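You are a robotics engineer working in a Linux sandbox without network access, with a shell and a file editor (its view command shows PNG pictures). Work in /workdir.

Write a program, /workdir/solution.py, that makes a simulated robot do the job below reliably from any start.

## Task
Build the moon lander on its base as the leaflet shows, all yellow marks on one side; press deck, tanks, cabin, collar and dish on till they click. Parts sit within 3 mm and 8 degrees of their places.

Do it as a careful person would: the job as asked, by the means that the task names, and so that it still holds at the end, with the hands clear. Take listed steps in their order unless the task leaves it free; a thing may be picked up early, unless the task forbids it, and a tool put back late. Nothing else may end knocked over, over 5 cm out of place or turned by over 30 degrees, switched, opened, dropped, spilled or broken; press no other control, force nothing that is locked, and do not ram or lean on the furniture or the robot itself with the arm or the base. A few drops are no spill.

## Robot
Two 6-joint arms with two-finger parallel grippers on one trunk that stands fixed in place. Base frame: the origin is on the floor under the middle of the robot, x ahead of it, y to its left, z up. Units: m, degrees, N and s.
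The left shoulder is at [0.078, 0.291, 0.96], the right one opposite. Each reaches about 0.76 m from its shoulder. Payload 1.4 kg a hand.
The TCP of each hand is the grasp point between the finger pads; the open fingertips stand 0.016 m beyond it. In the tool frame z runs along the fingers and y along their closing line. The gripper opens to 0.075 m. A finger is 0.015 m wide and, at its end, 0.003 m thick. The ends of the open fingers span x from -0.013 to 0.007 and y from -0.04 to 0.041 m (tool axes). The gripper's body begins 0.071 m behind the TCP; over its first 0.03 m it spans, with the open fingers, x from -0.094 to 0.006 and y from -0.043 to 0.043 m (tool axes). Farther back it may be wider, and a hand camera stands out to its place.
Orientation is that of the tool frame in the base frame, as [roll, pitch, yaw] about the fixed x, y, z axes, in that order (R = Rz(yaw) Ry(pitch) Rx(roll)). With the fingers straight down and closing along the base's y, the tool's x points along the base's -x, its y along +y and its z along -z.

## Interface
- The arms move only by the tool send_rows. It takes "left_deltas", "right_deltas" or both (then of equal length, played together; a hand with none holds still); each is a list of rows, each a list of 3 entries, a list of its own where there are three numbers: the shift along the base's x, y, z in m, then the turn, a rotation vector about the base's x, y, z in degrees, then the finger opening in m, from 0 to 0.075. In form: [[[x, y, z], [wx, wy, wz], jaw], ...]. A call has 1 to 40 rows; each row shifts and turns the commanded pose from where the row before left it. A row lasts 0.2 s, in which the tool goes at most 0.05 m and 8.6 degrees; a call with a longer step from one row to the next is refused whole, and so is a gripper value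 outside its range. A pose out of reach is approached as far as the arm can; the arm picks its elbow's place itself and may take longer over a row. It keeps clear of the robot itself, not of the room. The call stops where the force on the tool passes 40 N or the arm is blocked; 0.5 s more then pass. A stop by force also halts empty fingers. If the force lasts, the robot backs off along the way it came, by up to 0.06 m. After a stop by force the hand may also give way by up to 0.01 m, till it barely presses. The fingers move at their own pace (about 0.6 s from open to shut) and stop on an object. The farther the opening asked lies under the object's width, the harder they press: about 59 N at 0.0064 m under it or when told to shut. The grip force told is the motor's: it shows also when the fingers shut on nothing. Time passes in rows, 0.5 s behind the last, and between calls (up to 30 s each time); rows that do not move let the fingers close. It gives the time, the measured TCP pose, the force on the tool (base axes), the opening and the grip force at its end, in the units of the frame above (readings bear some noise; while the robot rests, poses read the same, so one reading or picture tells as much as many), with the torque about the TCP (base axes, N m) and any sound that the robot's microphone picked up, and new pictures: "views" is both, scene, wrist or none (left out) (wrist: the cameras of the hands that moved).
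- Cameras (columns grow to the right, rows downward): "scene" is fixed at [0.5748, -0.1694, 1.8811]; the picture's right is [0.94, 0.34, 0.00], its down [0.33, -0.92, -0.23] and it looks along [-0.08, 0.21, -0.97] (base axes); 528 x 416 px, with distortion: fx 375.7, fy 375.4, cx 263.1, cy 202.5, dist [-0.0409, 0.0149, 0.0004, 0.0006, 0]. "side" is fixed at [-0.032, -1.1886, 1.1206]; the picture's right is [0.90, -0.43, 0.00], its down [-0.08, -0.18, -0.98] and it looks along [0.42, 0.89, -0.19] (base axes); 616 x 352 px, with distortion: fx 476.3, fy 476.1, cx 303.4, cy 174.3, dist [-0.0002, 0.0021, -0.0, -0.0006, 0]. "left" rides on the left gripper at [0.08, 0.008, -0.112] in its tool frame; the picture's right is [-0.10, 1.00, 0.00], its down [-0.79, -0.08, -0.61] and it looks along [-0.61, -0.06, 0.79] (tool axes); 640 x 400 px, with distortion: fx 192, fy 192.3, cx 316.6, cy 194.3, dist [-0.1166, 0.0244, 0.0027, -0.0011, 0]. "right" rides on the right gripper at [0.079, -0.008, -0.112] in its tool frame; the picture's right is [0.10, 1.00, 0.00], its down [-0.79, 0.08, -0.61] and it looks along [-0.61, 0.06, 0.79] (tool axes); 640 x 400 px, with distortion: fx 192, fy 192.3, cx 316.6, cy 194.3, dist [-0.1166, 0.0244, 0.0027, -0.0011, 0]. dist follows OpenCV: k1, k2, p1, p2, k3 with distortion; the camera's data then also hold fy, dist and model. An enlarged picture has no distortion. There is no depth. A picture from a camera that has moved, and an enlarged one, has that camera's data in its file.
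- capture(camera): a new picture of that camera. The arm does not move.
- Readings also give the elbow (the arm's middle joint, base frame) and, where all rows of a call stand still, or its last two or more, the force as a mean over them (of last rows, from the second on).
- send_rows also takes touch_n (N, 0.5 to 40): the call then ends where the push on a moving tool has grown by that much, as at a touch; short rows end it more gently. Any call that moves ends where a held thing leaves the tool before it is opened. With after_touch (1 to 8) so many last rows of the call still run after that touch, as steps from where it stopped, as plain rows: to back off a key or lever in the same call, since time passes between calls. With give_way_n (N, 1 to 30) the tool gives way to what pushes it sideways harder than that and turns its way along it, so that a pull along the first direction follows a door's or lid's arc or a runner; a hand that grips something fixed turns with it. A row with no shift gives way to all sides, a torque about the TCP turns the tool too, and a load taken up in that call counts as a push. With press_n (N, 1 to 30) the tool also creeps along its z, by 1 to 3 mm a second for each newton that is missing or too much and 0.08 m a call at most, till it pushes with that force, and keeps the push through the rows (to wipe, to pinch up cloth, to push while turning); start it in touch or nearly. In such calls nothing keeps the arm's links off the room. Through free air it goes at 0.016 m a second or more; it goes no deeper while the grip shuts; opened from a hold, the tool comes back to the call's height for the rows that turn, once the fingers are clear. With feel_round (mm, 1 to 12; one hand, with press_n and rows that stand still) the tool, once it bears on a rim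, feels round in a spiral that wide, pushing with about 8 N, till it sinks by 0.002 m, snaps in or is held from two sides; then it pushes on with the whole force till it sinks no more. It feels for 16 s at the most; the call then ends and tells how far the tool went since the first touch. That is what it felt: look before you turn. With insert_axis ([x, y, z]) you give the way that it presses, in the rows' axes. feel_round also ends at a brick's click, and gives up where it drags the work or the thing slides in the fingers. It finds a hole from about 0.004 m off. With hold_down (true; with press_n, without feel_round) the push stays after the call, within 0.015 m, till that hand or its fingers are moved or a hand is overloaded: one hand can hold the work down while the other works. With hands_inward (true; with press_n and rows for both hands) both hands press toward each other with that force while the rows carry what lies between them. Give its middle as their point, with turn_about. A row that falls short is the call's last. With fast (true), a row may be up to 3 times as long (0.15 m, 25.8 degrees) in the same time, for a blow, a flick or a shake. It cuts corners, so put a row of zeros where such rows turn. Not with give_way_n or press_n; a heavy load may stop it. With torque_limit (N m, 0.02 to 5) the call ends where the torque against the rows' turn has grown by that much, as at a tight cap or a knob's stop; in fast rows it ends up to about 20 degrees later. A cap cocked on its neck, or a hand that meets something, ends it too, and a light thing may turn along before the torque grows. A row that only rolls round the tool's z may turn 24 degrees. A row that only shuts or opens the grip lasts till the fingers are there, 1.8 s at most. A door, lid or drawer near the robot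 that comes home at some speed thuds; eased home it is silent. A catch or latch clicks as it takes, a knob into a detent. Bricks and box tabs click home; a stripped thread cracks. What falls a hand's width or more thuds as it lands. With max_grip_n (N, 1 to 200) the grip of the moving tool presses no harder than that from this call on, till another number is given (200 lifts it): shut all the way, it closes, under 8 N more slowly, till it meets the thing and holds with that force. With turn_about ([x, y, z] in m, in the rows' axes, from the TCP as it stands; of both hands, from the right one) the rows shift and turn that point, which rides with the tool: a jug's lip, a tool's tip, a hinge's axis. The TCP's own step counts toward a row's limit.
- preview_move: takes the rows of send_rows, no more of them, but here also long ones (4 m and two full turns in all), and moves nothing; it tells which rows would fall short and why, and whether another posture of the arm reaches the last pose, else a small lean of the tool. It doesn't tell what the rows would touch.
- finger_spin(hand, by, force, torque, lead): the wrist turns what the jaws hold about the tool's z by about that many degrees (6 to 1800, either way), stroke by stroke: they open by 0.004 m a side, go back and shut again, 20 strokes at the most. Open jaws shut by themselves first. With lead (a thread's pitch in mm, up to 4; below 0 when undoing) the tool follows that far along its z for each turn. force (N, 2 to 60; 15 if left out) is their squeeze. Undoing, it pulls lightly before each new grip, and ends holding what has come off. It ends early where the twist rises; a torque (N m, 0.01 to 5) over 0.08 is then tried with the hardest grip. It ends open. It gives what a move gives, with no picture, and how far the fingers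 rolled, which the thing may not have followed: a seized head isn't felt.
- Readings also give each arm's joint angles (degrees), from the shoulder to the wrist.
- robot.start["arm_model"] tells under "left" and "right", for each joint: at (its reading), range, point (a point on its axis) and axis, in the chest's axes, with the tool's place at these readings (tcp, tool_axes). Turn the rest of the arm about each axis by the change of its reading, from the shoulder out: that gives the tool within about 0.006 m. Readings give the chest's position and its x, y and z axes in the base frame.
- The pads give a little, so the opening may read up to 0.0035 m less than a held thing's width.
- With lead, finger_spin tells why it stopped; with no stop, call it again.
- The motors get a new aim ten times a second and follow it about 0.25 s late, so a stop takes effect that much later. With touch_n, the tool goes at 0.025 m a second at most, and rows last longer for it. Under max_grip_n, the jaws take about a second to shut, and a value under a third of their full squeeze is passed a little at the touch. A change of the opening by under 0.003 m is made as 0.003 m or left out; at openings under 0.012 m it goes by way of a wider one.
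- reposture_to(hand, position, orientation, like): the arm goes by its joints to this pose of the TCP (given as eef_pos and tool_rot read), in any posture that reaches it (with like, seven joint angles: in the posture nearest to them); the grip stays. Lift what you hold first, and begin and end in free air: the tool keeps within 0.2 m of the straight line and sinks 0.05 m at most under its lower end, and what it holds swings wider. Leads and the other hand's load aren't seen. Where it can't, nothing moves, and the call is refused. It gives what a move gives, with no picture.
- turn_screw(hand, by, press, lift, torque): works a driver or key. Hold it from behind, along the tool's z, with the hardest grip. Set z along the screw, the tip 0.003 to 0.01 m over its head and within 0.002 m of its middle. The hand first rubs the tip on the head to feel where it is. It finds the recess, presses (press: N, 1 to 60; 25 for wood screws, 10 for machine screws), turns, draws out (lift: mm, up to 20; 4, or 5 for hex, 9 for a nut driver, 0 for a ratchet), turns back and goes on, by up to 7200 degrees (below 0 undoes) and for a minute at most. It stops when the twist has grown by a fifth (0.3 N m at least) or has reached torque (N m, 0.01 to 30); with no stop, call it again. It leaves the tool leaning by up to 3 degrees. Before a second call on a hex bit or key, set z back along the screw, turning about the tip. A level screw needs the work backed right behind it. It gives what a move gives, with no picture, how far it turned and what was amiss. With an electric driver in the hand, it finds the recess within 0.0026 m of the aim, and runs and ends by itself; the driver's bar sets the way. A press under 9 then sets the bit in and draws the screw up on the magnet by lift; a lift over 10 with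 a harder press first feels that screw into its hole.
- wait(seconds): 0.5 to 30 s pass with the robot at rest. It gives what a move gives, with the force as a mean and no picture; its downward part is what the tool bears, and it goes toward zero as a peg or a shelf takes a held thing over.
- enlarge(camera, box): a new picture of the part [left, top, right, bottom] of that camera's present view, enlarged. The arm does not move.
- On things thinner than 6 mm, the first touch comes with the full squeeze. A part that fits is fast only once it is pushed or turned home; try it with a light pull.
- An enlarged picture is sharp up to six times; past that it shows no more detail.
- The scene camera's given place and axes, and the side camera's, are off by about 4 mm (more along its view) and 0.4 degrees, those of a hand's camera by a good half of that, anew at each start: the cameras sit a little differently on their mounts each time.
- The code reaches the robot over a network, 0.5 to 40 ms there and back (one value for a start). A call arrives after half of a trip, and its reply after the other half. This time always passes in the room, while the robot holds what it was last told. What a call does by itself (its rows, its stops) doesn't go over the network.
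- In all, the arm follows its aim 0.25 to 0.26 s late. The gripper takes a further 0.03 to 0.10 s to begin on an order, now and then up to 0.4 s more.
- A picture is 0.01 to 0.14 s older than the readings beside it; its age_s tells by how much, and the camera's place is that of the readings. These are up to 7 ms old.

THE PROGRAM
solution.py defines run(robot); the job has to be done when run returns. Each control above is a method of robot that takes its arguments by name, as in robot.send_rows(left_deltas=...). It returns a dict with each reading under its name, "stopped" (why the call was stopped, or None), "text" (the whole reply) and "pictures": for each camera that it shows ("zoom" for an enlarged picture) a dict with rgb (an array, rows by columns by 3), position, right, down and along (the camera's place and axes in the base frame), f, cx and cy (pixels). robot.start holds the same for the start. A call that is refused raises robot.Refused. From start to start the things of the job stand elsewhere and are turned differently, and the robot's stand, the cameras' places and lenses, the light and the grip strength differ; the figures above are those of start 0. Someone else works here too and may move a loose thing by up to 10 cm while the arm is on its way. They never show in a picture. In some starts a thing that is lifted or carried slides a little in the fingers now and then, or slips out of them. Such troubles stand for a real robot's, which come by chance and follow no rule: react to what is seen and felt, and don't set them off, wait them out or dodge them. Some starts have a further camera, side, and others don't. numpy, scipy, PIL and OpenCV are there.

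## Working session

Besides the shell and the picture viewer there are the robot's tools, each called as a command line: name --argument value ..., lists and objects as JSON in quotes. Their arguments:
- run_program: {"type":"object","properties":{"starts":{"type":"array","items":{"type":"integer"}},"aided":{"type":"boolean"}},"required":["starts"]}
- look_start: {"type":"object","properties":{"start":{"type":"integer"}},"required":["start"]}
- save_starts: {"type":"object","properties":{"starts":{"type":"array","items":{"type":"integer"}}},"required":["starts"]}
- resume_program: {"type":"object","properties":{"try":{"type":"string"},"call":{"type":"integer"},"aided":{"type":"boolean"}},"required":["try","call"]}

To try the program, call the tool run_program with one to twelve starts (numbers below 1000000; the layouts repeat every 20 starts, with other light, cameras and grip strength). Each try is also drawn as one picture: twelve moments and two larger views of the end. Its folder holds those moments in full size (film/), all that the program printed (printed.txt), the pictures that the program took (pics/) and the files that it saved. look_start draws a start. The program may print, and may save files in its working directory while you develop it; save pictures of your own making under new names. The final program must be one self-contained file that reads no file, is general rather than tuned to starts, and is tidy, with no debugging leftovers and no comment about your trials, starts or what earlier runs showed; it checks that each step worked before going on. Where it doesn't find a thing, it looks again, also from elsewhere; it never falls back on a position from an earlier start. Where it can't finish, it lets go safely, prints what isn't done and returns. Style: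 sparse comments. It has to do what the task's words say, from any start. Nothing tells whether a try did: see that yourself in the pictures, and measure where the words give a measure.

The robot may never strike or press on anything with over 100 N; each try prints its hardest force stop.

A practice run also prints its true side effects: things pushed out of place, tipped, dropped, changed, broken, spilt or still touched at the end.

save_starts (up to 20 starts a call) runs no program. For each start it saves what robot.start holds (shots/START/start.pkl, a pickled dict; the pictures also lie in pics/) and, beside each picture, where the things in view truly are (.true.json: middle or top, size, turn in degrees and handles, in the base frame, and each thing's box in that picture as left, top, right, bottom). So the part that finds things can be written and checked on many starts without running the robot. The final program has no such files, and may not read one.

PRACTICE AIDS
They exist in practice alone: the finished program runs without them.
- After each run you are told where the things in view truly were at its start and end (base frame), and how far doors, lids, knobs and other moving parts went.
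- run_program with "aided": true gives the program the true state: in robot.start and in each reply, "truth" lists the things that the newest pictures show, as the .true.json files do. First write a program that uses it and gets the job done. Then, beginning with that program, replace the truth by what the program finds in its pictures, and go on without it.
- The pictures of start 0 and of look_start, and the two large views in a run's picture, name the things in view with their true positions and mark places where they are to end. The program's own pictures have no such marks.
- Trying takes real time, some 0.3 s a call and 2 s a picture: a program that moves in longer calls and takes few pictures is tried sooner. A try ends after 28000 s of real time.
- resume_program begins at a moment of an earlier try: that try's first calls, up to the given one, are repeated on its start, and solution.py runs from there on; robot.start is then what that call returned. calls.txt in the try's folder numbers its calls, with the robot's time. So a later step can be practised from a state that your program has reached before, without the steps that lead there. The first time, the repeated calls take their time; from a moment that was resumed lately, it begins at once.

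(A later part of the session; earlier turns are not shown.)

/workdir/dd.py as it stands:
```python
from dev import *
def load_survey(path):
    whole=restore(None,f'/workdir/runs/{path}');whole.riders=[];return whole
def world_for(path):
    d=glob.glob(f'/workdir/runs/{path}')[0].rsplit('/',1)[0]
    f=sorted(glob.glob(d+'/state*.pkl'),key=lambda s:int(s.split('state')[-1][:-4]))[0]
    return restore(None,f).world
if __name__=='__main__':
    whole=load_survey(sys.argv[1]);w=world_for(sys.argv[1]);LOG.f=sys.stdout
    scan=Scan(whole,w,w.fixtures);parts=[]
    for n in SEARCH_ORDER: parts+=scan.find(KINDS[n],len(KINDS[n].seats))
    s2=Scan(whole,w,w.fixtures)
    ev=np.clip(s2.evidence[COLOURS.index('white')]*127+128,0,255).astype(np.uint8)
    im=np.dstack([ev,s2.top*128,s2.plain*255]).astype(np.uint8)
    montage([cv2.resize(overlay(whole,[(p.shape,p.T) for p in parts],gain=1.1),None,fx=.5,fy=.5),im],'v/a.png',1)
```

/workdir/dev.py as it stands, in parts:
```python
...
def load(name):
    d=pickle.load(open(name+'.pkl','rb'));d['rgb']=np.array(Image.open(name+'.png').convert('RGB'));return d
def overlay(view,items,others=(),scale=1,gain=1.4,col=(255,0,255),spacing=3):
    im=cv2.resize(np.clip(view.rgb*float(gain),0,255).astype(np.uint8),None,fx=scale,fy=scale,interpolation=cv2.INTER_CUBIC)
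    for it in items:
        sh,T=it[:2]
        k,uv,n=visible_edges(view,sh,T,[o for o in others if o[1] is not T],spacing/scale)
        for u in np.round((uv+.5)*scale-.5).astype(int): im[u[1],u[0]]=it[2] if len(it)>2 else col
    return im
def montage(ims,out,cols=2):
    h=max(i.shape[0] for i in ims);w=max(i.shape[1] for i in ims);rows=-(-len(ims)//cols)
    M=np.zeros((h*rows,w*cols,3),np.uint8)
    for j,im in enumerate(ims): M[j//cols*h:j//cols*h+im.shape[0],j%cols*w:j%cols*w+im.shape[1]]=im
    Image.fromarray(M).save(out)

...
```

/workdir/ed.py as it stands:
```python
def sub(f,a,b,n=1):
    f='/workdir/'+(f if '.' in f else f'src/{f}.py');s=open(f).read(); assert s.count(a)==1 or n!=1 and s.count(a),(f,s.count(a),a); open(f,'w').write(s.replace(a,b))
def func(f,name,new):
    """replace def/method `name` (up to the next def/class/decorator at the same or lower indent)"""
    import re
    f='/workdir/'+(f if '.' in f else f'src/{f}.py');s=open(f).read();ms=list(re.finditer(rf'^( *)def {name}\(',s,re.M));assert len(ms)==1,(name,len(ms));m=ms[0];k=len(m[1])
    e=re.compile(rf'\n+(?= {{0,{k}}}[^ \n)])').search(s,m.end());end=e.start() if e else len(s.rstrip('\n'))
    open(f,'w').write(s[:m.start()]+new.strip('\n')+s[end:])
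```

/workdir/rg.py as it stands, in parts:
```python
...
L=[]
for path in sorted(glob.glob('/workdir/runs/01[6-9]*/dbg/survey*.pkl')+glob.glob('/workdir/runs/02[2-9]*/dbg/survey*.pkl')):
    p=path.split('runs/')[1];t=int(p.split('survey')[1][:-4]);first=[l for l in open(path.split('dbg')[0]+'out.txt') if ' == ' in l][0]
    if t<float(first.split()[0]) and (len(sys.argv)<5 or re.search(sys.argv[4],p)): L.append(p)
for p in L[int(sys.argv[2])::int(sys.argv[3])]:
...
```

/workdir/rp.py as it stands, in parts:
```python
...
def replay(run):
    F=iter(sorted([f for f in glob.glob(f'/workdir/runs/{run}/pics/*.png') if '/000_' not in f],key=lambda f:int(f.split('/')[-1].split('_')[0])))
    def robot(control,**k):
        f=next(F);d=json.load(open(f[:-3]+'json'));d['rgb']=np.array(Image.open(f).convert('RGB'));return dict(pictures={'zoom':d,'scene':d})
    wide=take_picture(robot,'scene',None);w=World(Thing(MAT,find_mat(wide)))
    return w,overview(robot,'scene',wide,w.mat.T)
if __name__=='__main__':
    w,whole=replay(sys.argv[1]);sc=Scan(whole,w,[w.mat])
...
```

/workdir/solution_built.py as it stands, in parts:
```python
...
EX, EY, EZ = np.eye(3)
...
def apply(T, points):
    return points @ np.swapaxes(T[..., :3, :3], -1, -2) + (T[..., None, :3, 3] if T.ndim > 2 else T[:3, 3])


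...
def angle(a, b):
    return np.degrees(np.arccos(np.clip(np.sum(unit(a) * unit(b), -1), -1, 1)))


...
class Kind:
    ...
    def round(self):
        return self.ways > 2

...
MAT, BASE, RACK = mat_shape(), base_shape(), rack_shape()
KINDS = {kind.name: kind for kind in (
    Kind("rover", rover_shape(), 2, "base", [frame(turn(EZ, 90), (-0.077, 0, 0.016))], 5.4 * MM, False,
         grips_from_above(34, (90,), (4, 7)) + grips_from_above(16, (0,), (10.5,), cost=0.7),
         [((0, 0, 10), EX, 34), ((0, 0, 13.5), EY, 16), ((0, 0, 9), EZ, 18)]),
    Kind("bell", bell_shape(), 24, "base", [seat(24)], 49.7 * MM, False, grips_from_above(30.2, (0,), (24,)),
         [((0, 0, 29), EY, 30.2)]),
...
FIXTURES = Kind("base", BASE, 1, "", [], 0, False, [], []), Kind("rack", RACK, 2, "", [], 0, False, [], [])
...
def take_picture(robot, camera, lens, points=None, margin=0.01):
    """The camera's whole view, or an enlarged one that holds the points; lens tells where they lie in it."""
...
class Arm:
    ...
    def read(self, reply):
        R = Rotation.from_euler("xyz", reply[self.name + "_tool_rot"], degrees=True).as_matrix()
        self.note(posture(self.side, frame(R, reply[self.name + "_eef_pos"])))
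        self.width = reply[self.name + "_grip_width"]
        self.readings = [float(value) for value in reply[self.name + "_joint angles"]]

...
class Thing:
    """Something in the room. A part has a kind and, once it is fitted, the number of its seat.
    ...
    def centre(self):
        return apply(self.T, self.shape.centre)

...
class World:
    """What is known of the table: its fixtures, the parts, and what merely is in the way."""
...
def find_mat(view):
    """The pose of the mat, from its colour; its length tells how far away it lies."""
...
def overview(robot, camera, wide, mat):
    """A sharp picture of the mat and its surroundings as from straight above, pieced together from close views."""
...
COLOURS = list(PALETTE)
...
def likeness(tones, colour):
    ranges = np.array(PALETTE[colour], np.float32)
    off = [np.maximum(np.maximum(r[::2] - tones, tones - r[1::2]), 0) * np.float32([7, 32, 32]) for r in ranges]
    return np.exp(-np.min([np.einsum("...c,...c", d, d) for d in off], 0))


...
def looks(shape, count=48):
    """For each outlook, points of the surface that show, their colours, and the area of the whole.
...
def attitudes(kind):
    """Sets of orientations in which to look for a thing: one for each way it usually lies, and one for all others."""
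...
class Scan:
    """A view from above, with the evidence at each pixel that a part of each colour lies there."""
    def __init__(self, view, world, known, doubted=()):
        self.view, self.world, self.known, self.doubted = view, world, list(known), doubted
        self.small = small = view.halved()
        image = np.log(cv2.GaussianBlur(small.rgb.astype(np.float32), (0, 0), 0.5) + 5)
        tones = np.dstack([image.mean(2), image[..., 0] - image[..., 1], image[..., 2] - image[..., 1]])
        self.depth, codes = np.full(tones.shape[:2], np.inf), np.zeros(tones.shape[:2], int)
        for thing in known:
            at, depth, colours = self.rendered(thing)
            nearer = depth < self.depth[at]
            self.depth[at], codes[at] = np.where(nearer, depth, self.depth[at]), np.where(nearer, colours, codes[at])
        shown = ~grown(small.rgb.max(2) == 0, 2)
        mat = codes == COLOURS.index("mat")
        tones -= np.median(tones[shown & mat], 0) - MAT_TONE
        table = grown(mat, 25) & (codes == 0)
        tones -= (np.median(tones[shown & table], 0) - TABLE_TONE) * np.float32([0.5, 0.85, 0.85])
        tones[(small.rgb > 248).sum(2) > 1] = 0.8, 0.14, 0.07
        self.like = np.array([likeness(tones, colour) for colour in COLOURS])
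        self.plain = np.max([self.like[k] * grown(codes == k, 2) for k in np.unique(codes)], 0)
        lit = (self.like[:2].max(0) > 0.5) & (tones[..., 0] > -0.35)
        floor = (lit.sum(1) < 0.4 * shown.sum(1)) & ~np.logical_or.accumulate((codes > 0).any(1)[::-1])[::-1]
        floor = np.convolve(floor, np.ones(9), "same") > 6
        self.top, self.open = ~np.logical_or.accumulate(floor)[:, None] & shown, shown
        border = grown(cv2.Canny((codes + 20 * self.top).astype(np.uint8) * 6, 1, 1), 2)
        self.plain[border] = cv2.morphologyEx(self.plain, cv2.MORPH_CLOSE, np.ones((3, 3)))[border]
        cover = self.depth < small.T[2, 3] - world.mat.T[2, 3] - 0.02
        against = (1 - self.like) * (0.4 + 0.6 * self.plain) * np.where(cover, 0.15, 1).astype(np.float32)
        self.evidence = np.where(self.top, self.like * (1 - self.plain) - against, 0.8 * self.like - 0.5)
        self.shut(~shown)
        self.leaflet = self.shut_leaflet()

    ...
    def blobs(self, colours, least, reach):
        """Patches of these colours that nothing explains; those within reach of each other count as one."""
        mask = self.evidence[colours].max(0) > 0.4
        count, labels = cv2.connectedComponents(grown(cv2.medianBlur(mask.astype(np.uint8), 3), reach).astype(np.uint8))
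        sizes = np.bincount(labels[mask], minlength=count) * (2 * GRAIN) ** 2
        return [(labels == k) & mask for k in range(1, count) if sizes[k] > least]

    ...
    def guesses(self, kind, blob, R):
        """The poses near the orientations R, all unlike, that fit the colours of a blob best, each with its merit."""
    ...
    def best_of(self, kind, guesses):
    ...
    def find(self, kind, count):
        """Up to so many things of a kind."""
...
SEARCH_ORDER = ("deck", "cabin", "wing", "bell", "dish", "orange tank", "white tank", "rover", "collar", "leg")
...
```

```bash
cd /workdir && cat > rq.py <<'E'
# rq.py RUN [firstpic]: replays a scene survey of a built run, with detection
import sys,json
from dev import *
import dev
def replay(run,first=1):
    F=iter(sorted([f for f in glob.glob(f'/workdir/runs/{run}/pics/*.png') if '/000_' not in f],key=lambda f:int(f.split('/')[-1].split('_')[0]))[first-1:])
    def robot(control,**k):
        f=next(F);d=json.load(open(f[:-3]+'json'));d['rgb']=np.array(Image.open(f).convert('RGB'));return dict(pictures={'zoom':d,'scene':d})
    wide=take_picture(robot,'scene',None);w=World(Thing(MAT,find_mat(wide)))
    whole=overview(robot,'scene',wide,w.mat.T)
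    for kind in FIXTURES:
        for thing in Scan(whole,w,[w.mat]).find(kind,1): setattr(w,kind.name,Thing(thing.shape,thing.T))
    return w,whole
if __name__=='__main__':
    w,whole=replay(sys.argv[1],*map(int,sys.argv[2:]));dev.log=lambda *a:print(*a)
    scan=Scan(whole,w,w.fixtures);parts=[]
    for n in SEARCH_ORDER: parts+=scan.find(KINDS[n],len(KINDS[n].seats))
    for p in parts: print(p.kind.name,p.centre.round(3),round(float(angle(p.T[:3,2],EZ))),round(p.score,2))
    s2=Scan(whole,w,w.fixtures)
    ev=np.clip(s2.evidence[COLOURS.index('white')]*127+128,0,255).astype(np.uint8)
    im=np.dstack([ev,s2.top*128,s2.plain*255]).astype(np.uint8)
    o=overlay(whole,[(p.shape,p.T) for p in parts],gain=1.1);Image.fromarray(o).save('v/b.png')
    montage([cv2.resize(o,None,fx=.5,fy=.5),im],'v/a.png',1)
E
python rq.py 059_start179 | cut -c1-200
```

```text
  found deck 1.59 [0.75 0.86 0.02] [ 1.09 -0.1 ] [1.59]
  found cabin 1.56 [0.72 0.84 0.  ] [ 0.19  0.91 -0.17] [1.56]
  found wing 1.81 [0.84 0.97 0.  ] [0.54 0.28 0.26 0.24 1.22 0.23 0.13 0.2  0.42 1.25] [1.81]
  found wing 1.76 [0.81 0.95 0.  ] [0.54 0.28 0.26 0.24 1.22 0.23 0.13 0.2  0.42] [1.76]
  found bell 1.54 [0.69 0.85 0.  ] [ 0.21  0.1   0.13  0.12  0.37  0.08 -0.02  0.9 ] [1.54]
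  found dish 1.83 [0.87 0.96 0.  ] [0.19 0.43 0.42 0.41 0.07 1.08 0.36 0.71 0.37] [1.83]
  found orange tank 1.54 [0.74 0.8  0.  ] [-0.27  0.83  0.13  0.13  0.13 -0.39 -0.15 -0.09  0.65 -0.3  -0.29 -0.29] [1.54, 1.43]
  found orange tank 1.43 [0.85 0.66 0.08] [-0.27  0.13  0.13  0.13 -0.39 -0.15 -0.09  0.65 -0.3  -0.29 -0.29] [1.43]
  found white tank 1.83 [0.83 1.   0.  ] [0.2  0.52 0.5  0.51 0.04 0.21 0.9  0.35] [1.83]
  found white tank 0.68 [0.39 0.28 0.  ] [0.2  0.52 0.5  0.51 0.04 0.21 0.35] [0.68, 0.6, 0.58, 0.51]
  found rover 1.64 [0.87 0.78 0.  ] [-0.1   0.44  0.42  0.44  0.27  0.74  0.15] [1.64]
  found collar 1.54 [0.74 0.8  0.  ] [-0.11  0.13  0.15  0.14 -0.1  -0.22 -0.2   0.85 -0.19 -0.22 -0.26] [1.54]
  found leg 1.49 [0.78 0.7  0.  ] [-0.07  0.71  0.69  0.71  0.55  0.04  0.05  0.05] [1.48, 1.46, 1.49, 1.1]
  found leg 1.48 [0.8  0.69 0.01] [-0.07  0.71  0.69  0.55  0.04  0.05  0.05] [1.48, 1.46, 1.1]
  found leg 1.46 [0.78 0.69 0.01] [-0.07  0.69  0.55  0.04  0.05  0.05] [1.46, 1.1]
  found leg 1.1 [0.62 0.56 0.08] [-0.07  0.55  0.04  0.05  0.05] [1.1]
deck [0.529 0.09  0.771] 0 1.59
cabin [0.384 0.354 0.76 ] 0 1.56
wing [ 0.326 -0.287  0.752] 0 1.81
wing [ 0.463 -0.284  0.752] 0 1.76
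bell [0.359 0.041 0.762] 0 1.54
dish [ 0.456 -0.479  0.758] 0 1.83
orange tank [0.62  0.218 0.759] 0 1.54
orange tank [0.282 0.09  0.75 ] 96 1.43
white tank [0.4   0.126 0.759] 0 1.83
rover [ 0.42  -0.402  0.754] 0 1.64
collar [ 0.372 -0.429  0.756] 0 1.54
leg [ 0.558 -0.399  0.779] 0 1.49
leg [ 0.558 -0.303  0.779] 1 1.48
leg [ 0.558 -0.351  0.779] 1 1.46
leg [ 0.55  -0.504  0.75 ] 100 1.1
```

View /workdir/v/b.png

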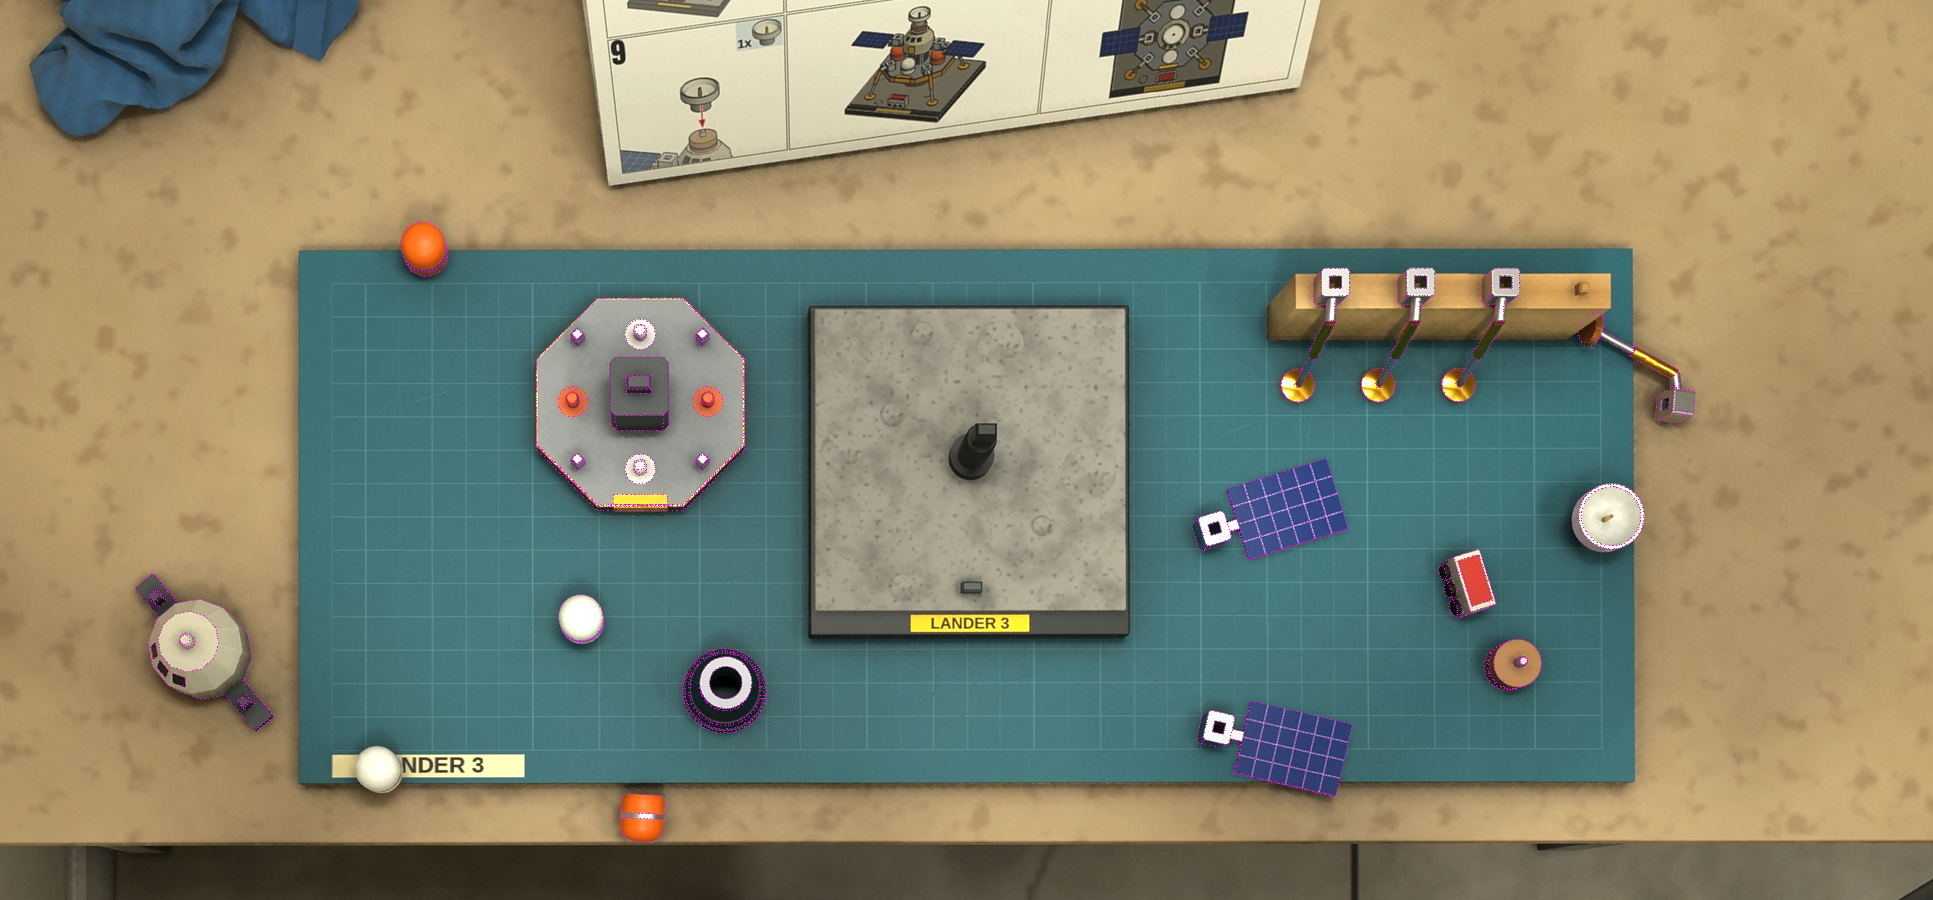

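```bash
cd /workdir && cat > rq2.py <<'E'
from rq import *
w,whole=replay(sys.argv[1],*map(int,sys.argv[2:]));dev.log=lambda *a:print(*a);os.environ['W']='1'
scan=Scan(whole,w,w.fixtures);kind=KINDS['white tank']
_, codes, area = looks(kind.shape)
colours = np.flatnonzero(np.bincount(codes.ravel()) > 0.08 * codes.size);print([COLOURS[c] for c in colours])
for blob in scan.blobs(colours, 0.2 * np.median(area), 4):
    c=np.argwhere(blob).mean(0)
    if c[0]>360 and c[1]<290:
        print(c,blob.sum())
        G=[g for R in attitudes(kind) for g in scan.guesses(kind,blob,R)]
        for m,T in G: print(round(m,2),T[:3,2].round(2),apply(T,kind.shape.centre).round(3))
        sc,p=scan.best_of(kind,G)
s=(slice(355,410),slice(155,280))
g=lambda a:cv2.resize(np.dstack([np.clip(a[s]*255,0,255).astype(np.uint8)]*3),None,fx=5,fy=5,interpolation=0)
montage([cv2.resize(scan.small.rgb[s],None,fx=5,fy=5,interpolation=0),g(scan.evidence[COLOURS.index('white')]/2+.5),g(scan.plain),g(scan.like[COLOURS.index('white')]),g(scan.like[COLOURS.index('label')]),g(scan.evidence.max(0)/2+.5)],'v/a.png')
print(scan.small.rgb[383,168:206:3],scan.small.rgb[383,245:262:3])
E
python rq2.py 059_start179 | cut -c1-200
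```

```text
['white', 'chrome']
[[205 186 130]
 [203 186 131]
 [192 175 124]
 [170 159 122]
 [218 211 184]
 [239 233 206]
 [249 244 216]
 [255 255 229]
 [255 255 229]
 [244 240 213]
 [199 196 172]
 [ 92  90  73]
 [102  96  71]] [[255 244 176]
 [255 245 176]
 [255 246 176]
 [255 246 176]
 [255 246 177]
 [255 248 178]]
```

View /workdir/v/a.png

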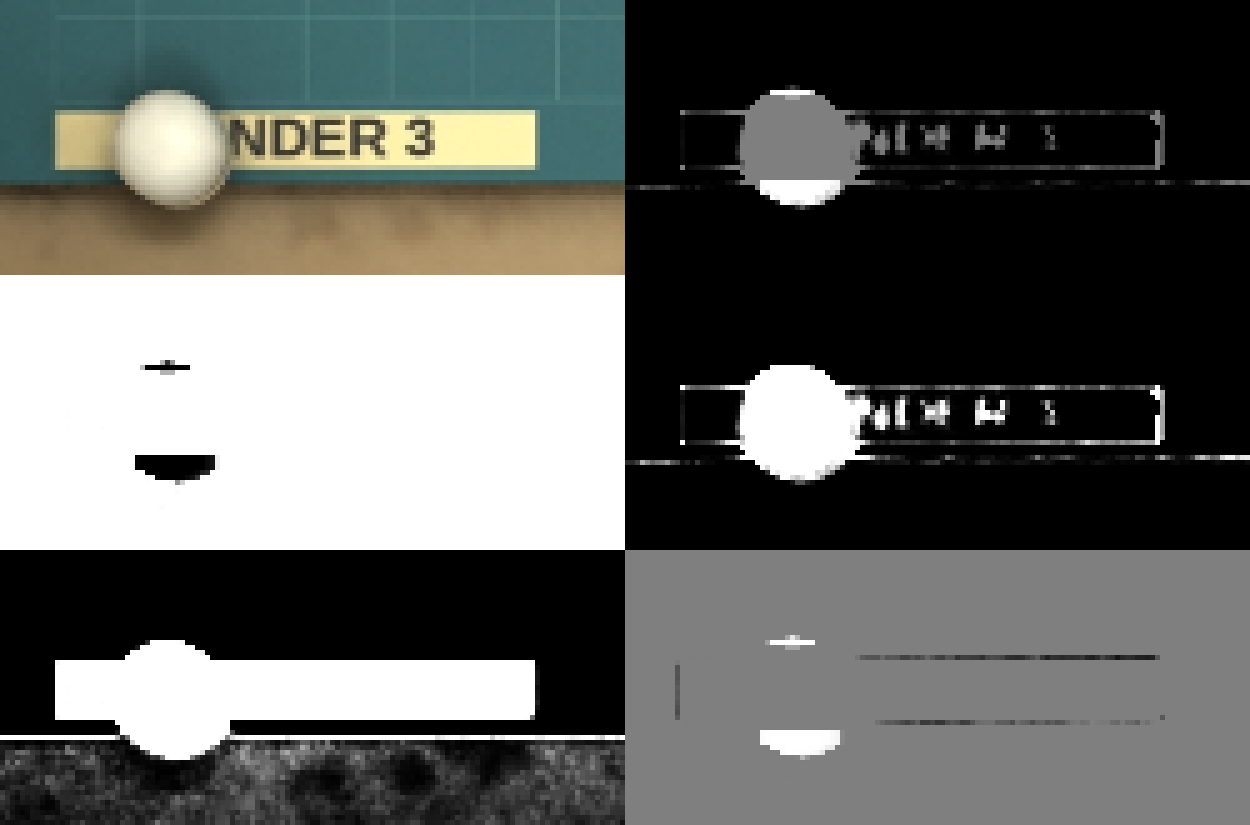

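```bash
cd /workdir && python - <<'E'
from ed import *
sub('h_scan','''        self.like = np.array([likeness(tones, colour) for colour in COLOURS])
''','''        self.like = np.array([likeness(tones, colour) for colour in COLOURS])
        self.like[COLOURS.index("label")] *= 1 - self.like[COLOURS.index("white")] / 2
''')
E
python rq.py 059_start179 | grep "white tank" | cut -c1-200
sed -i "s#glob.glob('/workdir/runs/02\[2-9\]\*/dbg/survey\*.pkl')#glob.glob('/workdir/runs/0[2-9]*/dbg/survey*.pkl')#" rg.py
python - <<'E'
import re
s=open('/workdir/rg.py').read()
s=s.replace("first=[l for l in open(path.split('dbg')[0]+'out.txt') if ' == ' in l][0]","first=([l for l in open(path.split('dbg')[0]+'out.txt') if ' == ' in l]+['0'])[0]").replace("if t<float(first.split()[0]) and","if t<min(120,float(first.split()[0])) and")
open('/workdir/rg.py','w').write(s)
E
(python rg.py src 0 2 > rg_new0.txt 2>&1 &) ; timeout 560 python rg.py src 1 2 > rg_new1.txt 2>&1; wc -l rg_new*.txt
```

```text
  found white tank 1.83 [0.83 1.   0.  ] [0.2  0.52 0.5  0.51 0.04 0.21 0.9  0.54 0.35] [1.83]
  found white tank 1.22 [0.69 0.53 0.  ] [0.2  0.52 0.5  0.51 0.04 0.21 0.54 0.35] [0.68, 0.6, 0.58, 1.22, 0.51]
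white tank [0.4   0.126 0.759] 0 1.83
white tank [0.311 0.246 0.759] 0 1.22
Still running in the background as job /tmp/bash_jobs.1000/bb9d53036316 (pid 7442).
```

```bash
cd /workdir && sleep 20; wc -l rg_new*.txt; ps aux | grep rg.py | head; cat rg_new0.txt rg_new1.txt | sort | cut -c1-200 | tail -70
```

```text
  22 rg_new0.txt
  20 rg_new1.txt
  42 total
agent     7475  0.0  0.0   4320  2656 ?        S    07:48   0:00 grep rg.py
016_start21 6 S 16 mean 1.58 low [1.34 1.36 1.36] bad [] leaflet 1 23
016_start22 6 S 16 mean 1.59 low [1.23 1.4  1.42] bad [] leaflet 1 23
016_start25 6 S 16 mean 1.6 low [1.27 1.39 1.43] bad [] leaflet 1 18
016_start27 6 S 16 mean 1.59 low [1.25 1.37 1.47] bad [] leaflet 1 22
016_start29 6 S 16 mean 1.56 low [1.18 1.31 1.4 ] bad [] leaflet 1 20
016_start32 6 S 16 mean 1.52 low [1.27 1.31 1.36] bad [] leaflet 1 24
016_start39 8 S 16 mean 1.5 low [1.27 1.27 1.28] bad [] leaflet 1 26
017_start40 100 H 16 mean 1.61 low [1.15 1.35 1.44] bad [] leaflet 1 31
017_start40 119 H 16 mean 1.47 low [1.01 1.04 1.25] bad [] leaflet 1 32
017_start40 59 H 16 mean 1.58 low [1.25 1.33 1.35] bad [] leaflet 1 29
017_start40 6 S 16 mean 1.63 low [1.34 1.42 1.46] bad [] leaflet 1 21
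017_start45 41 H 15 mean 1.44 low [1.13 1.15 1.23] bad [] leaflet 1 35
017_start45 6 S 15 mean 1.47 low [1.17 1.22 1.25] bad [('leg', 5, -7, 1.32)] leaflet 1 25
017_start45 73 H 15 mean 1.48 low [1.14 1.26 1.28] bad [] leaflet 1 34
017_start51 101 H 16 mean 1.59 low [1.05 1.4  1.41] bad [] leaflet 1 28
017_start51 6 S 16 mean 1.55 low [1.13 1.21 1.36] bad [] leaflet 1 23
017_start51 60 H 15 mean 1.51 low [1.   1.18 1.33] bad [] leaflet 1 27
017_start53 42 H 16 mean 1.48 low [1.08 1.14 1.34] bad [('dish', 19, 2, 1.4)] leaflet 1 38
017_start53 6 S 15 mean 1.48 low [1.17 1.22 1.26] bad [] leaflet 1 29
017_start53 72 H 16 mean 1.47 low [1.02 1.16 1.3 ] bad [('dish', 20, 0, 1.3)] leaflet 1 37
017_start55 57 H 15 mean 1.47 low [1.08 1.12 1.15] bad [('leg', 13, 5, 1.39)] leaflet 1 23
017_start55 7 S 16 mean 1.6 low [1.33 1.36 1.39] bad [] leaflet 1 22
017_start55 98 H 15 mean 1.55 low [1.26 1.31 1.32] bad [] leaflet 1 24
017_start56 106 H 15 mean 1.55 low [1.26 1.29 1.3 ] bad [] leaflet 1 36
017_start56 6 S 16 mean 1.55 low [1.37 1.38 1.44] bad [] leaflet 1 24
017_start56 65 H 16 mean 1.49 low [1.13 1.18 1.39] bad [] leaflet 1 42
017_start58 104 H 16 mean 1.55 low [1.02 1.19 1.22] bad [('orange tank', 19, 0, 1.71), ('leg', 353, 73, 1.02)] leaflet 1 31
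017_start58 6 S 16 mean 1.55 low [1.23 1.35 1.42] bad [] leaflet 1 24
017_start58 64 H 16 mean 1.49 low [1.16 1.22 1.27] bad [('orange tank', 17, 0, 1.44)] leaflet 1 33
018_start43 7 S 16 mean 1.56 low [1.22 1.28 1.29] bad [] leaflet 1 21
018_start44 6 S 16 mean 1.56 low [1.25 1.33 1.42] bad [] leaflet 1 26
018_start46 6 S 16 mean 1.53 low [1.27 1.35 1.35] bad [] leaflet 1 29
018_start54 6 S 16 mean 1.57 low [1.17 1.27 1.28] bad [] leaflet 1 20
018_start65 6 S 16 mean 1.61 low [1.31 1.46 1.49] bad [] leaflet 1 20
018_start76 6 S 16 mean 1.56 low [1.17 1.4  1.4 ] bad [] leaflet 1 22
018_start78 6 S 16 mean 1.53 low [1.21 1.24 1.38] bad [] leaflet 1 21
019_start47 6 S 16 mean 1.56 low [1.26 1.43 1.47] bad [] leaflet 1 26
019_start50 6 S 16 mean 1.61 low [1.38 1.51 1.51] bad [] leaflet 1 22
019_start59 6 S 16 mean 1.59 low [1.36 1.4  1.46] bad [('leg', 4, -8, 1.36)] leaflet 1 23
019_start62 6 S 16 mean 1.58 low [1.21 1.32 1.38] bad [] leaflet 1 20
019_start64 6 S 16 mean 1.57 low [1.35 1.36 1.39] bad [('leg', 5, -9, 1.36)] leaflet 1 20
019_start74 57 H 16 mean 1.49 low [0.86 1.07 1.15] bad [] leaflet 1 25
```

```bash
cd /workdir && kill 7451; cat rg_new0.txt rg_new1.txt > rg_a.txt; (python rg.py src 0 2 '^0[2-9].*survey[0-9]\.pkl' > rg_new0.txt 2>&1 & python rg.py src 1 2 '^0[2-9].*survey[0-9]\.pkl' > rg_new1.txt 2>&1; wait); cat rg_new0.txt rg_new1.txt | sort | cut -c1-160
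```

```text
Still running in the background as job /tmp/bash_jobs.1000/0524721416a9 (pid 7494).
```

```bash
cat /tmp/bash_jobs.1000/0524721416a9/stdout
```

```text
026_start107 6 S 16 mean 1.6 low [1.31 1.47 1.49] bad [] leaflet 1 25
026_start108 7 S 16 mean 1.56 low [1.31 1.37 1.38] bad [('white tank', 3, 25, 1.37)] leaflet 1 28
026_start109 7 S 16 mean 1.58 low [1.33 1.41 1.45] bad [] leaflet 1 20
026_start110 6 S 16 mean 1.59 low [1.3  1.44 1.45] bad [] leaflet 1 23
026_start111 6 S 16 mean 1.5 low [1.03 1.25 1.29] bad [] leaflet 1 27
026_start112 6 S 16 mean 1.61 low [1.4  1.45 1.5 ] bad [] leaflet 1 24
026_start126 6 S 16 mean 1.51 low [1.2  1.35 1.36] bad [] leaflet 1 27
027_start113 7 S 16 mean 1.6 low [1.25 1.29 1.47] bad [] leaflet 1 21
027_start114 7 S 16 mean 1.55 low [1.17 1.17 1.2 ] bad [] leaflet 1 24
027_start115 7 S 16 mean 1.59 low [1.29 1.32 1.37] bad [] leaflet 1 21
027_start116 6 S 16 mean 1.58 low [1.39 1.45 1.48] bad [] leaflet 1 23
027_start117 7 S 16 mean 1.62 low [1.34 1.45 1.48] bad [] leaflet 1 22
027_start118 6 S 16 mean 1.6 low [1.3  1.31 1.49] bad [] leaflet 1 19
027_start119 6 S 16 mean 1.57 low [1.32 1.35 1.47] bad [('leg', 4, -8, 1.32)] leaflet 1 29
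038_start120 6 S 16 mean 1.55 low [1.25 1.25 1.31] bad [] leaflet 1 24
038_start121 6 S 16 mean 1.61 low [1.37 1.39 1.39] bad [] leaflet 1 22
038_start122 7 S 16 mean 1.57 low [1.16 1.42 1.45] bad [] leaflet 1 22
038_start123 6 S 16 mean 1.56 low [1.21 1.3  1.32] bad [] leaflet 1 20
038_start124 6 S 16 mean 1.55 low [1.37 1.37 1.39] bad [] leaflet 1 26
038_start125 6 S 16 mean 1.46 low [0.92 1.26 1.29] bad [('leg', 5, -7, 1.26)] leaflet 1 23
038_start127 6 S 16 mean 1.57 low [1.27 1.39 1.4 ] bad [] leaflet 1 23
043_start128 7 S 16 mean 1.56 low [1.22 1.31 1.45] bad [] leaflet 1 23
043_start129 7 S 16 mean 1.59 low [1.25 1.32 1.46] bad [] leaflet 1 20
043_start130 6 S 16 mean 1.58 low [1.3  1.47 1.48] bad [] leaflet 1 24
043_start131 6 S 16 mean 1.59 low [1.06 1.31 1.39] bad [('collar', 4, -16, 1.06)] leaflet 1 27
043_start132 6 S 16 mean 1.59 low [1.3  1.38 1.42] bad [] leaflet 1 23
043_start135 8 S 16 mean 1.6 low [1.3  1.37 1.39] bad [] leaflet 1 27
043_start138 6 S 16 mean 1.61 low [1.27 1.39 1.5 ] bad [] leaflet 1 20
044_start133 6 S 16 mean 1.6 low [1.38 1.46 1.47] bad [] leaflet 1 21
044_start134 6 S 16 mean 1.56 low [1.08 1.21 1.28] bad [] leaflet 1 21
044_start136 6 S 16 mean 1.58 low [1.37 1.42 1.47] bad [] leaflet 1 22
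044_start137 7 H 16 mean 1.54 low [1.24 1.26 1.36] bad [('orange tank', 3, 93, 1.26)] leaflet 1 28
044_start139 6 S 16 mean 1.55 low [1.3  1.32 1.44] bad [] leaflet 1 30
044_start142 6 S 16 mean 1.55 low [1.27 1.34 1.35] bad [] leaflet 1 23
044_start145 6 S 16 mean 1.59 low [1.26 1.34 1.45] bad [] leaflet 1 23
050_start143 6 S 16 mean 1.55 low [1.28 1.28 1.35] bad [] leaflet 1 19
050_start146 6 S 16 mean 1.57 low [1.28 1.34 1.46] bad [] leaflet 1 21
050_start149 6 S 16 mean 1.49 low [1.09 1.27 1.28] bad [] leaflet 1 23
050_start150 6 S 16 mean 1.53 low [1.34 1.35 1.4 ] bad [('leg', 8, -8, 1.35)] leaflet 1 26
050_start151 8 S 16 mean 1.61 low [1.36 1.38 1.41] bad [] leaflet 1 22
050_start152 6 S 16 mean 1.57 low [1.3  1.31 1.42] bad [] leaflet 1 27
050_start153 6 S 16 mean 1.56 low [1.21 1.27 1.37] bad [] leaflet 1 22
052_start154 6 S 16 mean 1.58 low [1.18 1.26 1.28] bad [] leaflet 1 28
052_start155 8 S 16 mean 1.59 low [1.28 1.31 1.39] bad [] leaflet 1 24
052_start156 6 S 16 mean 1.55 low [1.21 1.38 1.39] bad [] leaflet 1 21
052_start157 6 S 16 mean 1.57 low [1.09 1.36 1.43] bad [('collar', 4, -18, 1.09)] leaflet 1 23
052_start158 6 S 16 mean 1.55 low [1.23 1.36 1.41] bad [] leaflet 1 21
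052_start162 6 S 16 mean 1.59 low [1.22 1.39 1.47] bad [] leaflet 1 23
054_start159 8 S 16 mean 1.57 low [1.3  1.33 1.43] bad [] leaflet 1 27
054_start160 6 S 16 mean 1.59 low [1.37 1.39 1.39] bad [] leaflet 1 21
054_start161 7 S 16 mean 1.56 low [1.27 1.29 1.36] bad [] leaflet 1 26
054_start163 7 S 16 mean 1.61 low [1.28 1.34 1.46] bad [('leg', 10, -19, 1.28)] leaflet 1 22
054_start164 6 S 16 mean 1.53 low [1.27 1.31 1.41] bad [] leaflet 1 22
054_start165 6 S 16 mean 1.57 low [1.23 1.36 1.44] bad [] leaflet 1 22
054_start166 6 S 16 mean 1.55 low [1.37 1.38 1.39] bad [('orange tank', 4, -9, 1.37)] leaflet 1 23
058_start167 6 S 16 mean 1.54 low [1.31 1.37 1.39] bad [] leaflet 1 23
058_start168 7 S 16 mean 1.55 low [1.33 1.35 1.37] bad [('white tank', 3, 29, 1.37)] leaflet 1 24
058_start169 6 S 16 mean 1.53 low [1.1  1.19 1.35] bad [] leaflet 1 20
058_start170 6 S 16 mean 1.59 low [1.27 1.42 1.5 ] bad [] leaflet 1 21
058_start171 6 S 16 mean 1.51 low [0.92 1.13 1.2 ] bad [('collar', 5, -30, 0.92)] leaflet 1 23
058_start172 6 S 16 mean 1.61 low [1.22 1.34 1.45] bad [] leaflet 1 25
058_start173 6 S 16 mean 1.54 low [1.26 1.32 1.37] bad [] leaflet 1 23
```

```bash
cd /workdir && python bp.py 059_start175 860 913 | cut -c1-100; grep -B6 -A3 HITCH runs/058_start167/out.txt | cut -c1-420; sed -n '/^class Controls/,/^# ----/p' /tmp/built.py | head -230
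```

```text
701 865.1 send_rows  
702 865.8 reposture_to  p354 
704 871.8 send_rows  
705 872.5 reposture_to  p355 p356 p357 
709 874.8 send_rows  p358 p359 
712 876.6 send_rows  p360 p361 
715 878.4 send_rows  p362 p363 
718 880.2 send_rows  p364 p365 
721 882.0 send_rows  p366 p367 
724 884.6 send_rows  p368 p369 
727 887.6 send_rows  
728 888.7 send_rows  p370 p371 
731 890.9 send_rows  
732 892.3 send_rows  
733 894.0 send_rows  
734 894.7 send_rows  
735 895.4 reposture_to  
736 896.5 send_rows  
737 898.4 send_rows  
738 899.5 send_rows  
739 901.2 send_rows  
740 907.5 send_rows  
741 912.2 send_rows  p372 p373 p374 p375 p376 p377 p378 p379 p380 p381 p382 p383 p384 p385 p386 p387
 886.5   route left spare 2.0 rows 16 [ 0. -4.] [ 0. -8.]
 893.6   follow left step [ 47.59  18.86 -39.03  66.24  49.44 -86.03] miss [-0.07 -0.15 -0.12  0.24 -0.41 -0.33]
 894.3   fit#489 mat+base+rack+deck cam score 0.47 n 2458 strain 1.1 [-0.2 -0.4 -0.8] [ 0.3 -0.2 -0.2]
 894.3   fit#490 mat+base+rack+deck cam score 0.47 n 2458 strain 0.2 [-0.3 -0.5 -0.9] [ 0.3 -0.2 -0.2]
 894.3   fit#491 white tank obj score 0.84 n 73 strain 0.6 [0.2 0.1 1.1] [ 0.6 -0.7 -0.3]
 896.7   REPLY send_rows stopped in row 5 (left hand): the held thing left the tool; the commanded pose is now the measured one ['stopped in row 5 (left hand): the held thing left the tool; the commanded pose is now the measured one']
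 897.4 HITCH send < follow < set_down < advance < <lambda> < persist the left arm was stopped
 901.5   follow left step [-0.02 -6.07 -0.66  6.76 -0.   -0.02] miss [ 0.12 -0.23  0.01 -0.55 -0.04 -0.06]
 901.5   route left spare 0.9 rows 21 [0. 0.] [0. 0.]
 911.2   follow left step [-90.73 -57.16  -3.29  53.08 -38.88  97.06] miss [-0.17 -0.53  0.08 -0.26  0.26 -0.97]
class Controls:
    """Calls the robot's controls and counts the clicks that it hears."""

    def __init__(self, robot):
        self.robot, self.start, self.clicks = robot, robot.start, 0

    def __call__(self, control, **arguments):
        try:
            reply = getattr(self.robot, control)(**arguments)
        except self.robot.Refused as refusal:
            raise Hitch(f"{control} was refused: {refusal}") from None
        self.clicks += bool(re.search(r"heard:.*(snap|click)", reply["text"]))
        return reply


def shoulder(side):
    return np.array([0.06, -0.3 * side, 0.9601])


def chain(side, q):
    """The tool's pose, and each joint's axis with a point on it."""
    yaw, upper = turn(EZ, side * q[..., 0]), q[..., 1]
    fore = upper + q[..., 2] - 90
    links = [yaw] + [yaw @ turn(EY, a) for a in (upper, fore, fore + q[..., 3])]
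    points = [np.broadcast_to(shoulder(side), yaw.shape[:-1])]
    for R, link in zip(links, ((0.02, 0, 0), (0, 0, 0.264), (0.245, 0, 0.06), (0.074, 0, 0))):
        points.append(points[-1] + R @ link)
    wrist = links[3] @ turn(EZ, -side * (q[..., 4] - 90))
    R = wrist @ turn(EX, side * q[..., 5]) @ FLANGE
    axes = [side * yaw @ EZ] + [yaw @ EY] * 3 + [-side * links[3] @ EZ, side * wrist @ EX]
    return frame(R, points[-1] + R @ WRIST), np.stack(axes, -2), np.stack(points + points[-1:], -2)


def forearm(side, q):
    points = chain(side, q)[2]
    return np.linspace(points[..., 2, :], points[..., 3, :], 5, axis=-2)


def posture(side, T):
    """Joint angles for tool poses; not a number where they are out of reach."""
    R = T[..., :3, :3]
    wrist = T[..., :3, 3] - R @ WRIST - shoulder(side)
    yaw = np.degrees(np.arctan2(wrist[..., 1], wrist[..., 0]))
    M = turn(EZ, -yaw) @ R @ FLANGE.T
    pitch = np.arctan2(-M[..., 2, 0], M[..., 0, 0])
    x, z = norm(wrist[..., :2]) - 0.02 - 0.074 * np.cos(pitch), wrist[..., 2] + 0.074 * np.sin(pitch)
    cosine = (x * x + z * z + 0.264 ** 2 - 0.245 ** 2 - 0.06 ** 2) / (2 * np.hypot(x, z) * 0.264)
    upper = np.pi / 2 - np.arctan2(z, x) - np.arccos(np.where(abs(cosine) < 1, cosine, np.nan))
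    fore = np.arctan2(0.06, 0.245) - np.arctan2(z - 0.264 * np.cos(upper), x - 0.264 * np.sin(upper))
    bend, roll = np.arcsin(M[..., 1, 0].clip(-1, 1)), np.arctan2(-M[..., 1, 2], M[..., 1, 1])
    q = np.degrees([upper, fore - upper + np.pi / 2, pitch - fore, np.pi / 2 - side * bend, side * roll])
    return np.moveaxis(np.concatenate([[side * yaw], q]), 0, -1)


def leverage(side, q, point):
    """How a point on the tool shifts, and how the tool turns, with one degree of each joint."""
    _, axes, points = chain(side, q)
    return np.radians(np.swapaxes(np.concatenate([np.cross(axes, point[..., None, :] - points), axes], -1), -1, -2))


def windup(side, q, point, force):
    """How far the joints must be aimed past q for the tool to push with a force at a point."""
    return force @ np.degrees(leverage(side, q, point)[..., :3, :]) / STIFFNESS


def sliding(side, q, point):
    """Which way, and how readily, a point on the tool slides when it is lowered onto something: the wrist gives."""
    J = leverage(side, q, point)[:3, 3:]
    give = unit(J @ J[2])
    return give * give[2] * [1, 1, 0]


def weights(q):
    """The measure in which the arm's own weight bends each joint."""
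    upper, fore, hand = np.radians([q[..., 1], q[..., 1] + q[..., 2] - 90, q[..., 1:4].sum(-1) - 90])
    wrist = np.sin(hand) * np.cos(np.radians(q[..., 4]))
    return np.stack([0 * upper, np.sin(upper) - 0.6, np.cos(fore) - 0.9, np.cos(hand), wrist, 0 * upper], -1)


class Arm:
    """One arm with its camera. It learns from pictures how its true pose differs from its readings."""

    def __init__(self, robot, name):
        self.robot, self.name, self.side = robot, name, 1 if name == "right" else -1
        self.q, self.play, self.slack = None, np.zeros(6), np.array([0.08, 0, 0, 0, 0.03, 0])
        self.way = self.way_seen = np.zeros(6)
        self.read(robot.start)
        self.aim, self.jaw = self.q, WIDEST
        self.lens = View(robot.start["pictures"][name])
        self.mount = self.given_mount = inv(chain(self.side, self.q)[0]) @ self.lens.given
        # Joint zeros, sag, shift of the shoulder and turn of the tool.
        self.errors, self.trim = np.zeros(18), np.eye(4)
        self.doubt = np.diag(np.r_[[1, 1.5, 1.5, 2.5, 2, 2], [0, 1, 1, 1, 0.7, 0], [0.01] * 3, [0.005] * 3] ** 2)
        self.seen_at, self.moved = self.q, 1
        self.drag = np.outer([-1, 1], [0.42, 1.4, 1.0, 0.9, 0.6, 0.5])
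        self.part = self.grip = None

    def read(self, reply):
        R = Rotation.from_euler("xyz", reply[self.name + "_tool_rot"], degrees=True).as_matrix()
        self.note(posture(self.side, frame(R, reply[self.name + "_eef_pos"])))
        self.width = reply[self.name + "_grip_width"]
        self.readings = [float(value) for value in reply[self.name + "_joint angles"]]

    def note(self, q):
        """Takes in new joint angles; a link trails its motor by the play of the gear."""
        if np.isfinite(q).all():
            if self.q is not None:
                self.play = (self.play + q - self.q).clip(-self.slack, self.slack)
            self.q = q

    def bent(self, q):
        return self.errors[:6] + self.errors[6:12] * weights(q)

    def pose_at(self, q):
        T = chain(self.side, q + self.bent(q))[0]
        return self.trim @ shifted(T, self.errors[12:15]) @ frame(rot(self.errors[15:]))

    def joints_for(self, T):
        q = posture(self.side, shifted(inv(self.trim) @ T @ frame(rot(-self.errors[15:])), -self.errors[12:15]))
        return q - self.bent(q - self.errors[:6])

    def nearest(self, T):
        """The posture for a pose; at the end of its reach the tool leans a little to get there."""
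        q, low, high = self.joints_for(T), LOW + [2, 2, 6, 2, 2, 2], HIGH - 2
        if ((low < q) & (q < high)).all():
            return q
        found = least_squares(lambda q: between(self.pose_at(q), T) / np.diag(spread(1, 1.5)),
                              np.where(np.isfinite(q), q, self.q).clip(low, high), bounds=(low, high))
        if norm(found.fun) > 8:
            raise Hitch(f"the {self.name} arm cannot reach")
        return found.x

    @property
    def links(self):
        return self.q - self.play

    @property
    def pose(self):
        return self.pose_at(self.links)

    @property
    def load(self):
        """The pose of the part in the hand."""
        return self.pose @ inv(self.grip.T)

    def shapes(self):
        return hand_shapes(self.pose, self.width)

    def camera_change(self):
        """How the camera's pose changes with the errors."""
        T = self.pose
        camera = apply(T, self.mount[:3, 3])
        J = leverage(self.side, self.links + self.bent(self.q), camera - self.errors[12:15])
        tool = np.c_[np.cross(T[:3, :3].T, camera - T[:3, 3]), T[:3, :3].T].T
        return np.c_[J, J * weights(self.q), np.eye(6, 3), tool]

    def camera_spread(self):
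        """How far off the camera may be; the errors drift as the posture changes."""
        self.moved, self.seen_at = min(abs(self.q - self.seen_at).max() / 30, 1), self.q
        self.doubt = self.doubt + self.moved * np.diag(np.r_[[0.2] * 6, [0] * 6, [0.0006] * 3, [0.001] * 3] ** 2)
        change = self.camera_change()
        return np.linalg.cholesky(change @ self.doubt @ change.T + SLOP ** 2)

    def learn_play(self, camera):
        """The play of the first joint shows in a small move back."""
        if self.way[0] * self.way_seen[0] < 0 and self.moved < 0.12:
            sway = self.camera_change()[:3, 0]
            excess = self.way[0] * between(self.pose @ self.mount, camera)[:3] @ sway / (sway @ sway)
            self.slack[0] = np.clip(self.slack[0] - 0.35 * excess, 0, 0.3)
            self.play[0] = self.way[0] * self.slack[0]
        self.way_seen = self.way

    def learn(self, camera, cov):
        """Takes in where the camera truly is. What the errors do not explain is kept as a trim."""
        self.learn_play(camera)
        self.trim, start, change = np.eye(4), self.errors, self.camera_change()
        gain = self.doubt @ change.T @ np.linalg.inv(change @ self.doubt @ change.T + cov + SLOP ** 2)
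        for _ in range(2):
            self.errors = start + gain @ (between(self.pose @ self.mount, camera) + change @ (self.errors - start))
        self.doubt = self.doubt - gain @ change @ self.doubt
        self.trim = camera @ inv(self.pose @ self.mount)

    def picture(self, points=None, margin=0.01):
        """The whole view of the hand's camera, or a close view of some points."""
        self.lens.T = self.pose @ self.mount
        view = take_picture(self.robot, self.name, self.lens, points, margin)
        self.note(posture(self.side, view.given @ inv(self.given_mount)))
        view.T = self.pose @ self.mount
        view.riders = [(shape, inv(view.T) @ T, grow * MM) for (shape, T), grow in zip(self.shapes(), (0.8, 0.8, 4))]
        return view

    def aim_at(self, aim):
        """Sets the arm's aim outright: the sum of many rows drifts, and a stop loses it."""
        T, self.aim = chain(self.side, aim)[0], aim
        angles = Rotation.from_matrix(T[:3, :3]).as_euler("xyz", degrees=True)
        with contextlib.suppress(Hitch):
            self.read(self.robot("reposture_to", hand=self.name, position=T[:3, 3].tolist(),
                                 orientation=angles.tolist(), like=self.readings))

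    def send(self, aims, jaw=None):
        """Plays one row for each aim, or more where a step is too long."""
        self.jaw = self.jaw if jaw is None else float(np.clip(jaw, 0, WIDEST))
        path = [self.aim]
        for aim in np.clip(aims, LOW - [0, 0, 4, 0, 0, 0] + 0.5, HIGH - 0.5):
            for count in itertools.count(1):
                part = np.linspace(path[-1], aim, count + 1)
                T = chain(self.side, part)[0]
                step = between(T[:-1], T[1:])
                if norm(step[:, :3]).max() < 0.042 and np.degrees(norm(step[:, 3:]).max()) < 8.2:
                    path += list(part[1:])
                    break
        T = chain(self.side, np.array(path))[0]
        rows = [[step[:3].tolist(), np.degrees(step[3:]).tolist(), self.jaw] for step in between(T[:-1], T[1:])]
        for first in range(0, len(rows), 40):
            reply = self.robot("send_rows", **{self.name + "_deltas": rows[first:first + 40]})
            self.aim = path[min(first + 40, len(rows))]
            self.read(reply)
            if reply["stopped"] or "out of reach" in reply["text"]:
                self.aim_at(self.q)
                raise Stop(f"the {self.name} arm was stopped")

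    def rest(self):
        """The aim at which no joint is drawn either way."""
        return self.q + self.drag.mean(0)

    def follow(self, path, jaw=None, hold=3):
        """Moves the links through postures, leading each motor by its friction and play, and lets up at the end."""
        path = np.vstack([self.links, path])
        steps, way, ways = np.diff(path, axis=0), np.zeros(6), []
        for step in steps:
```

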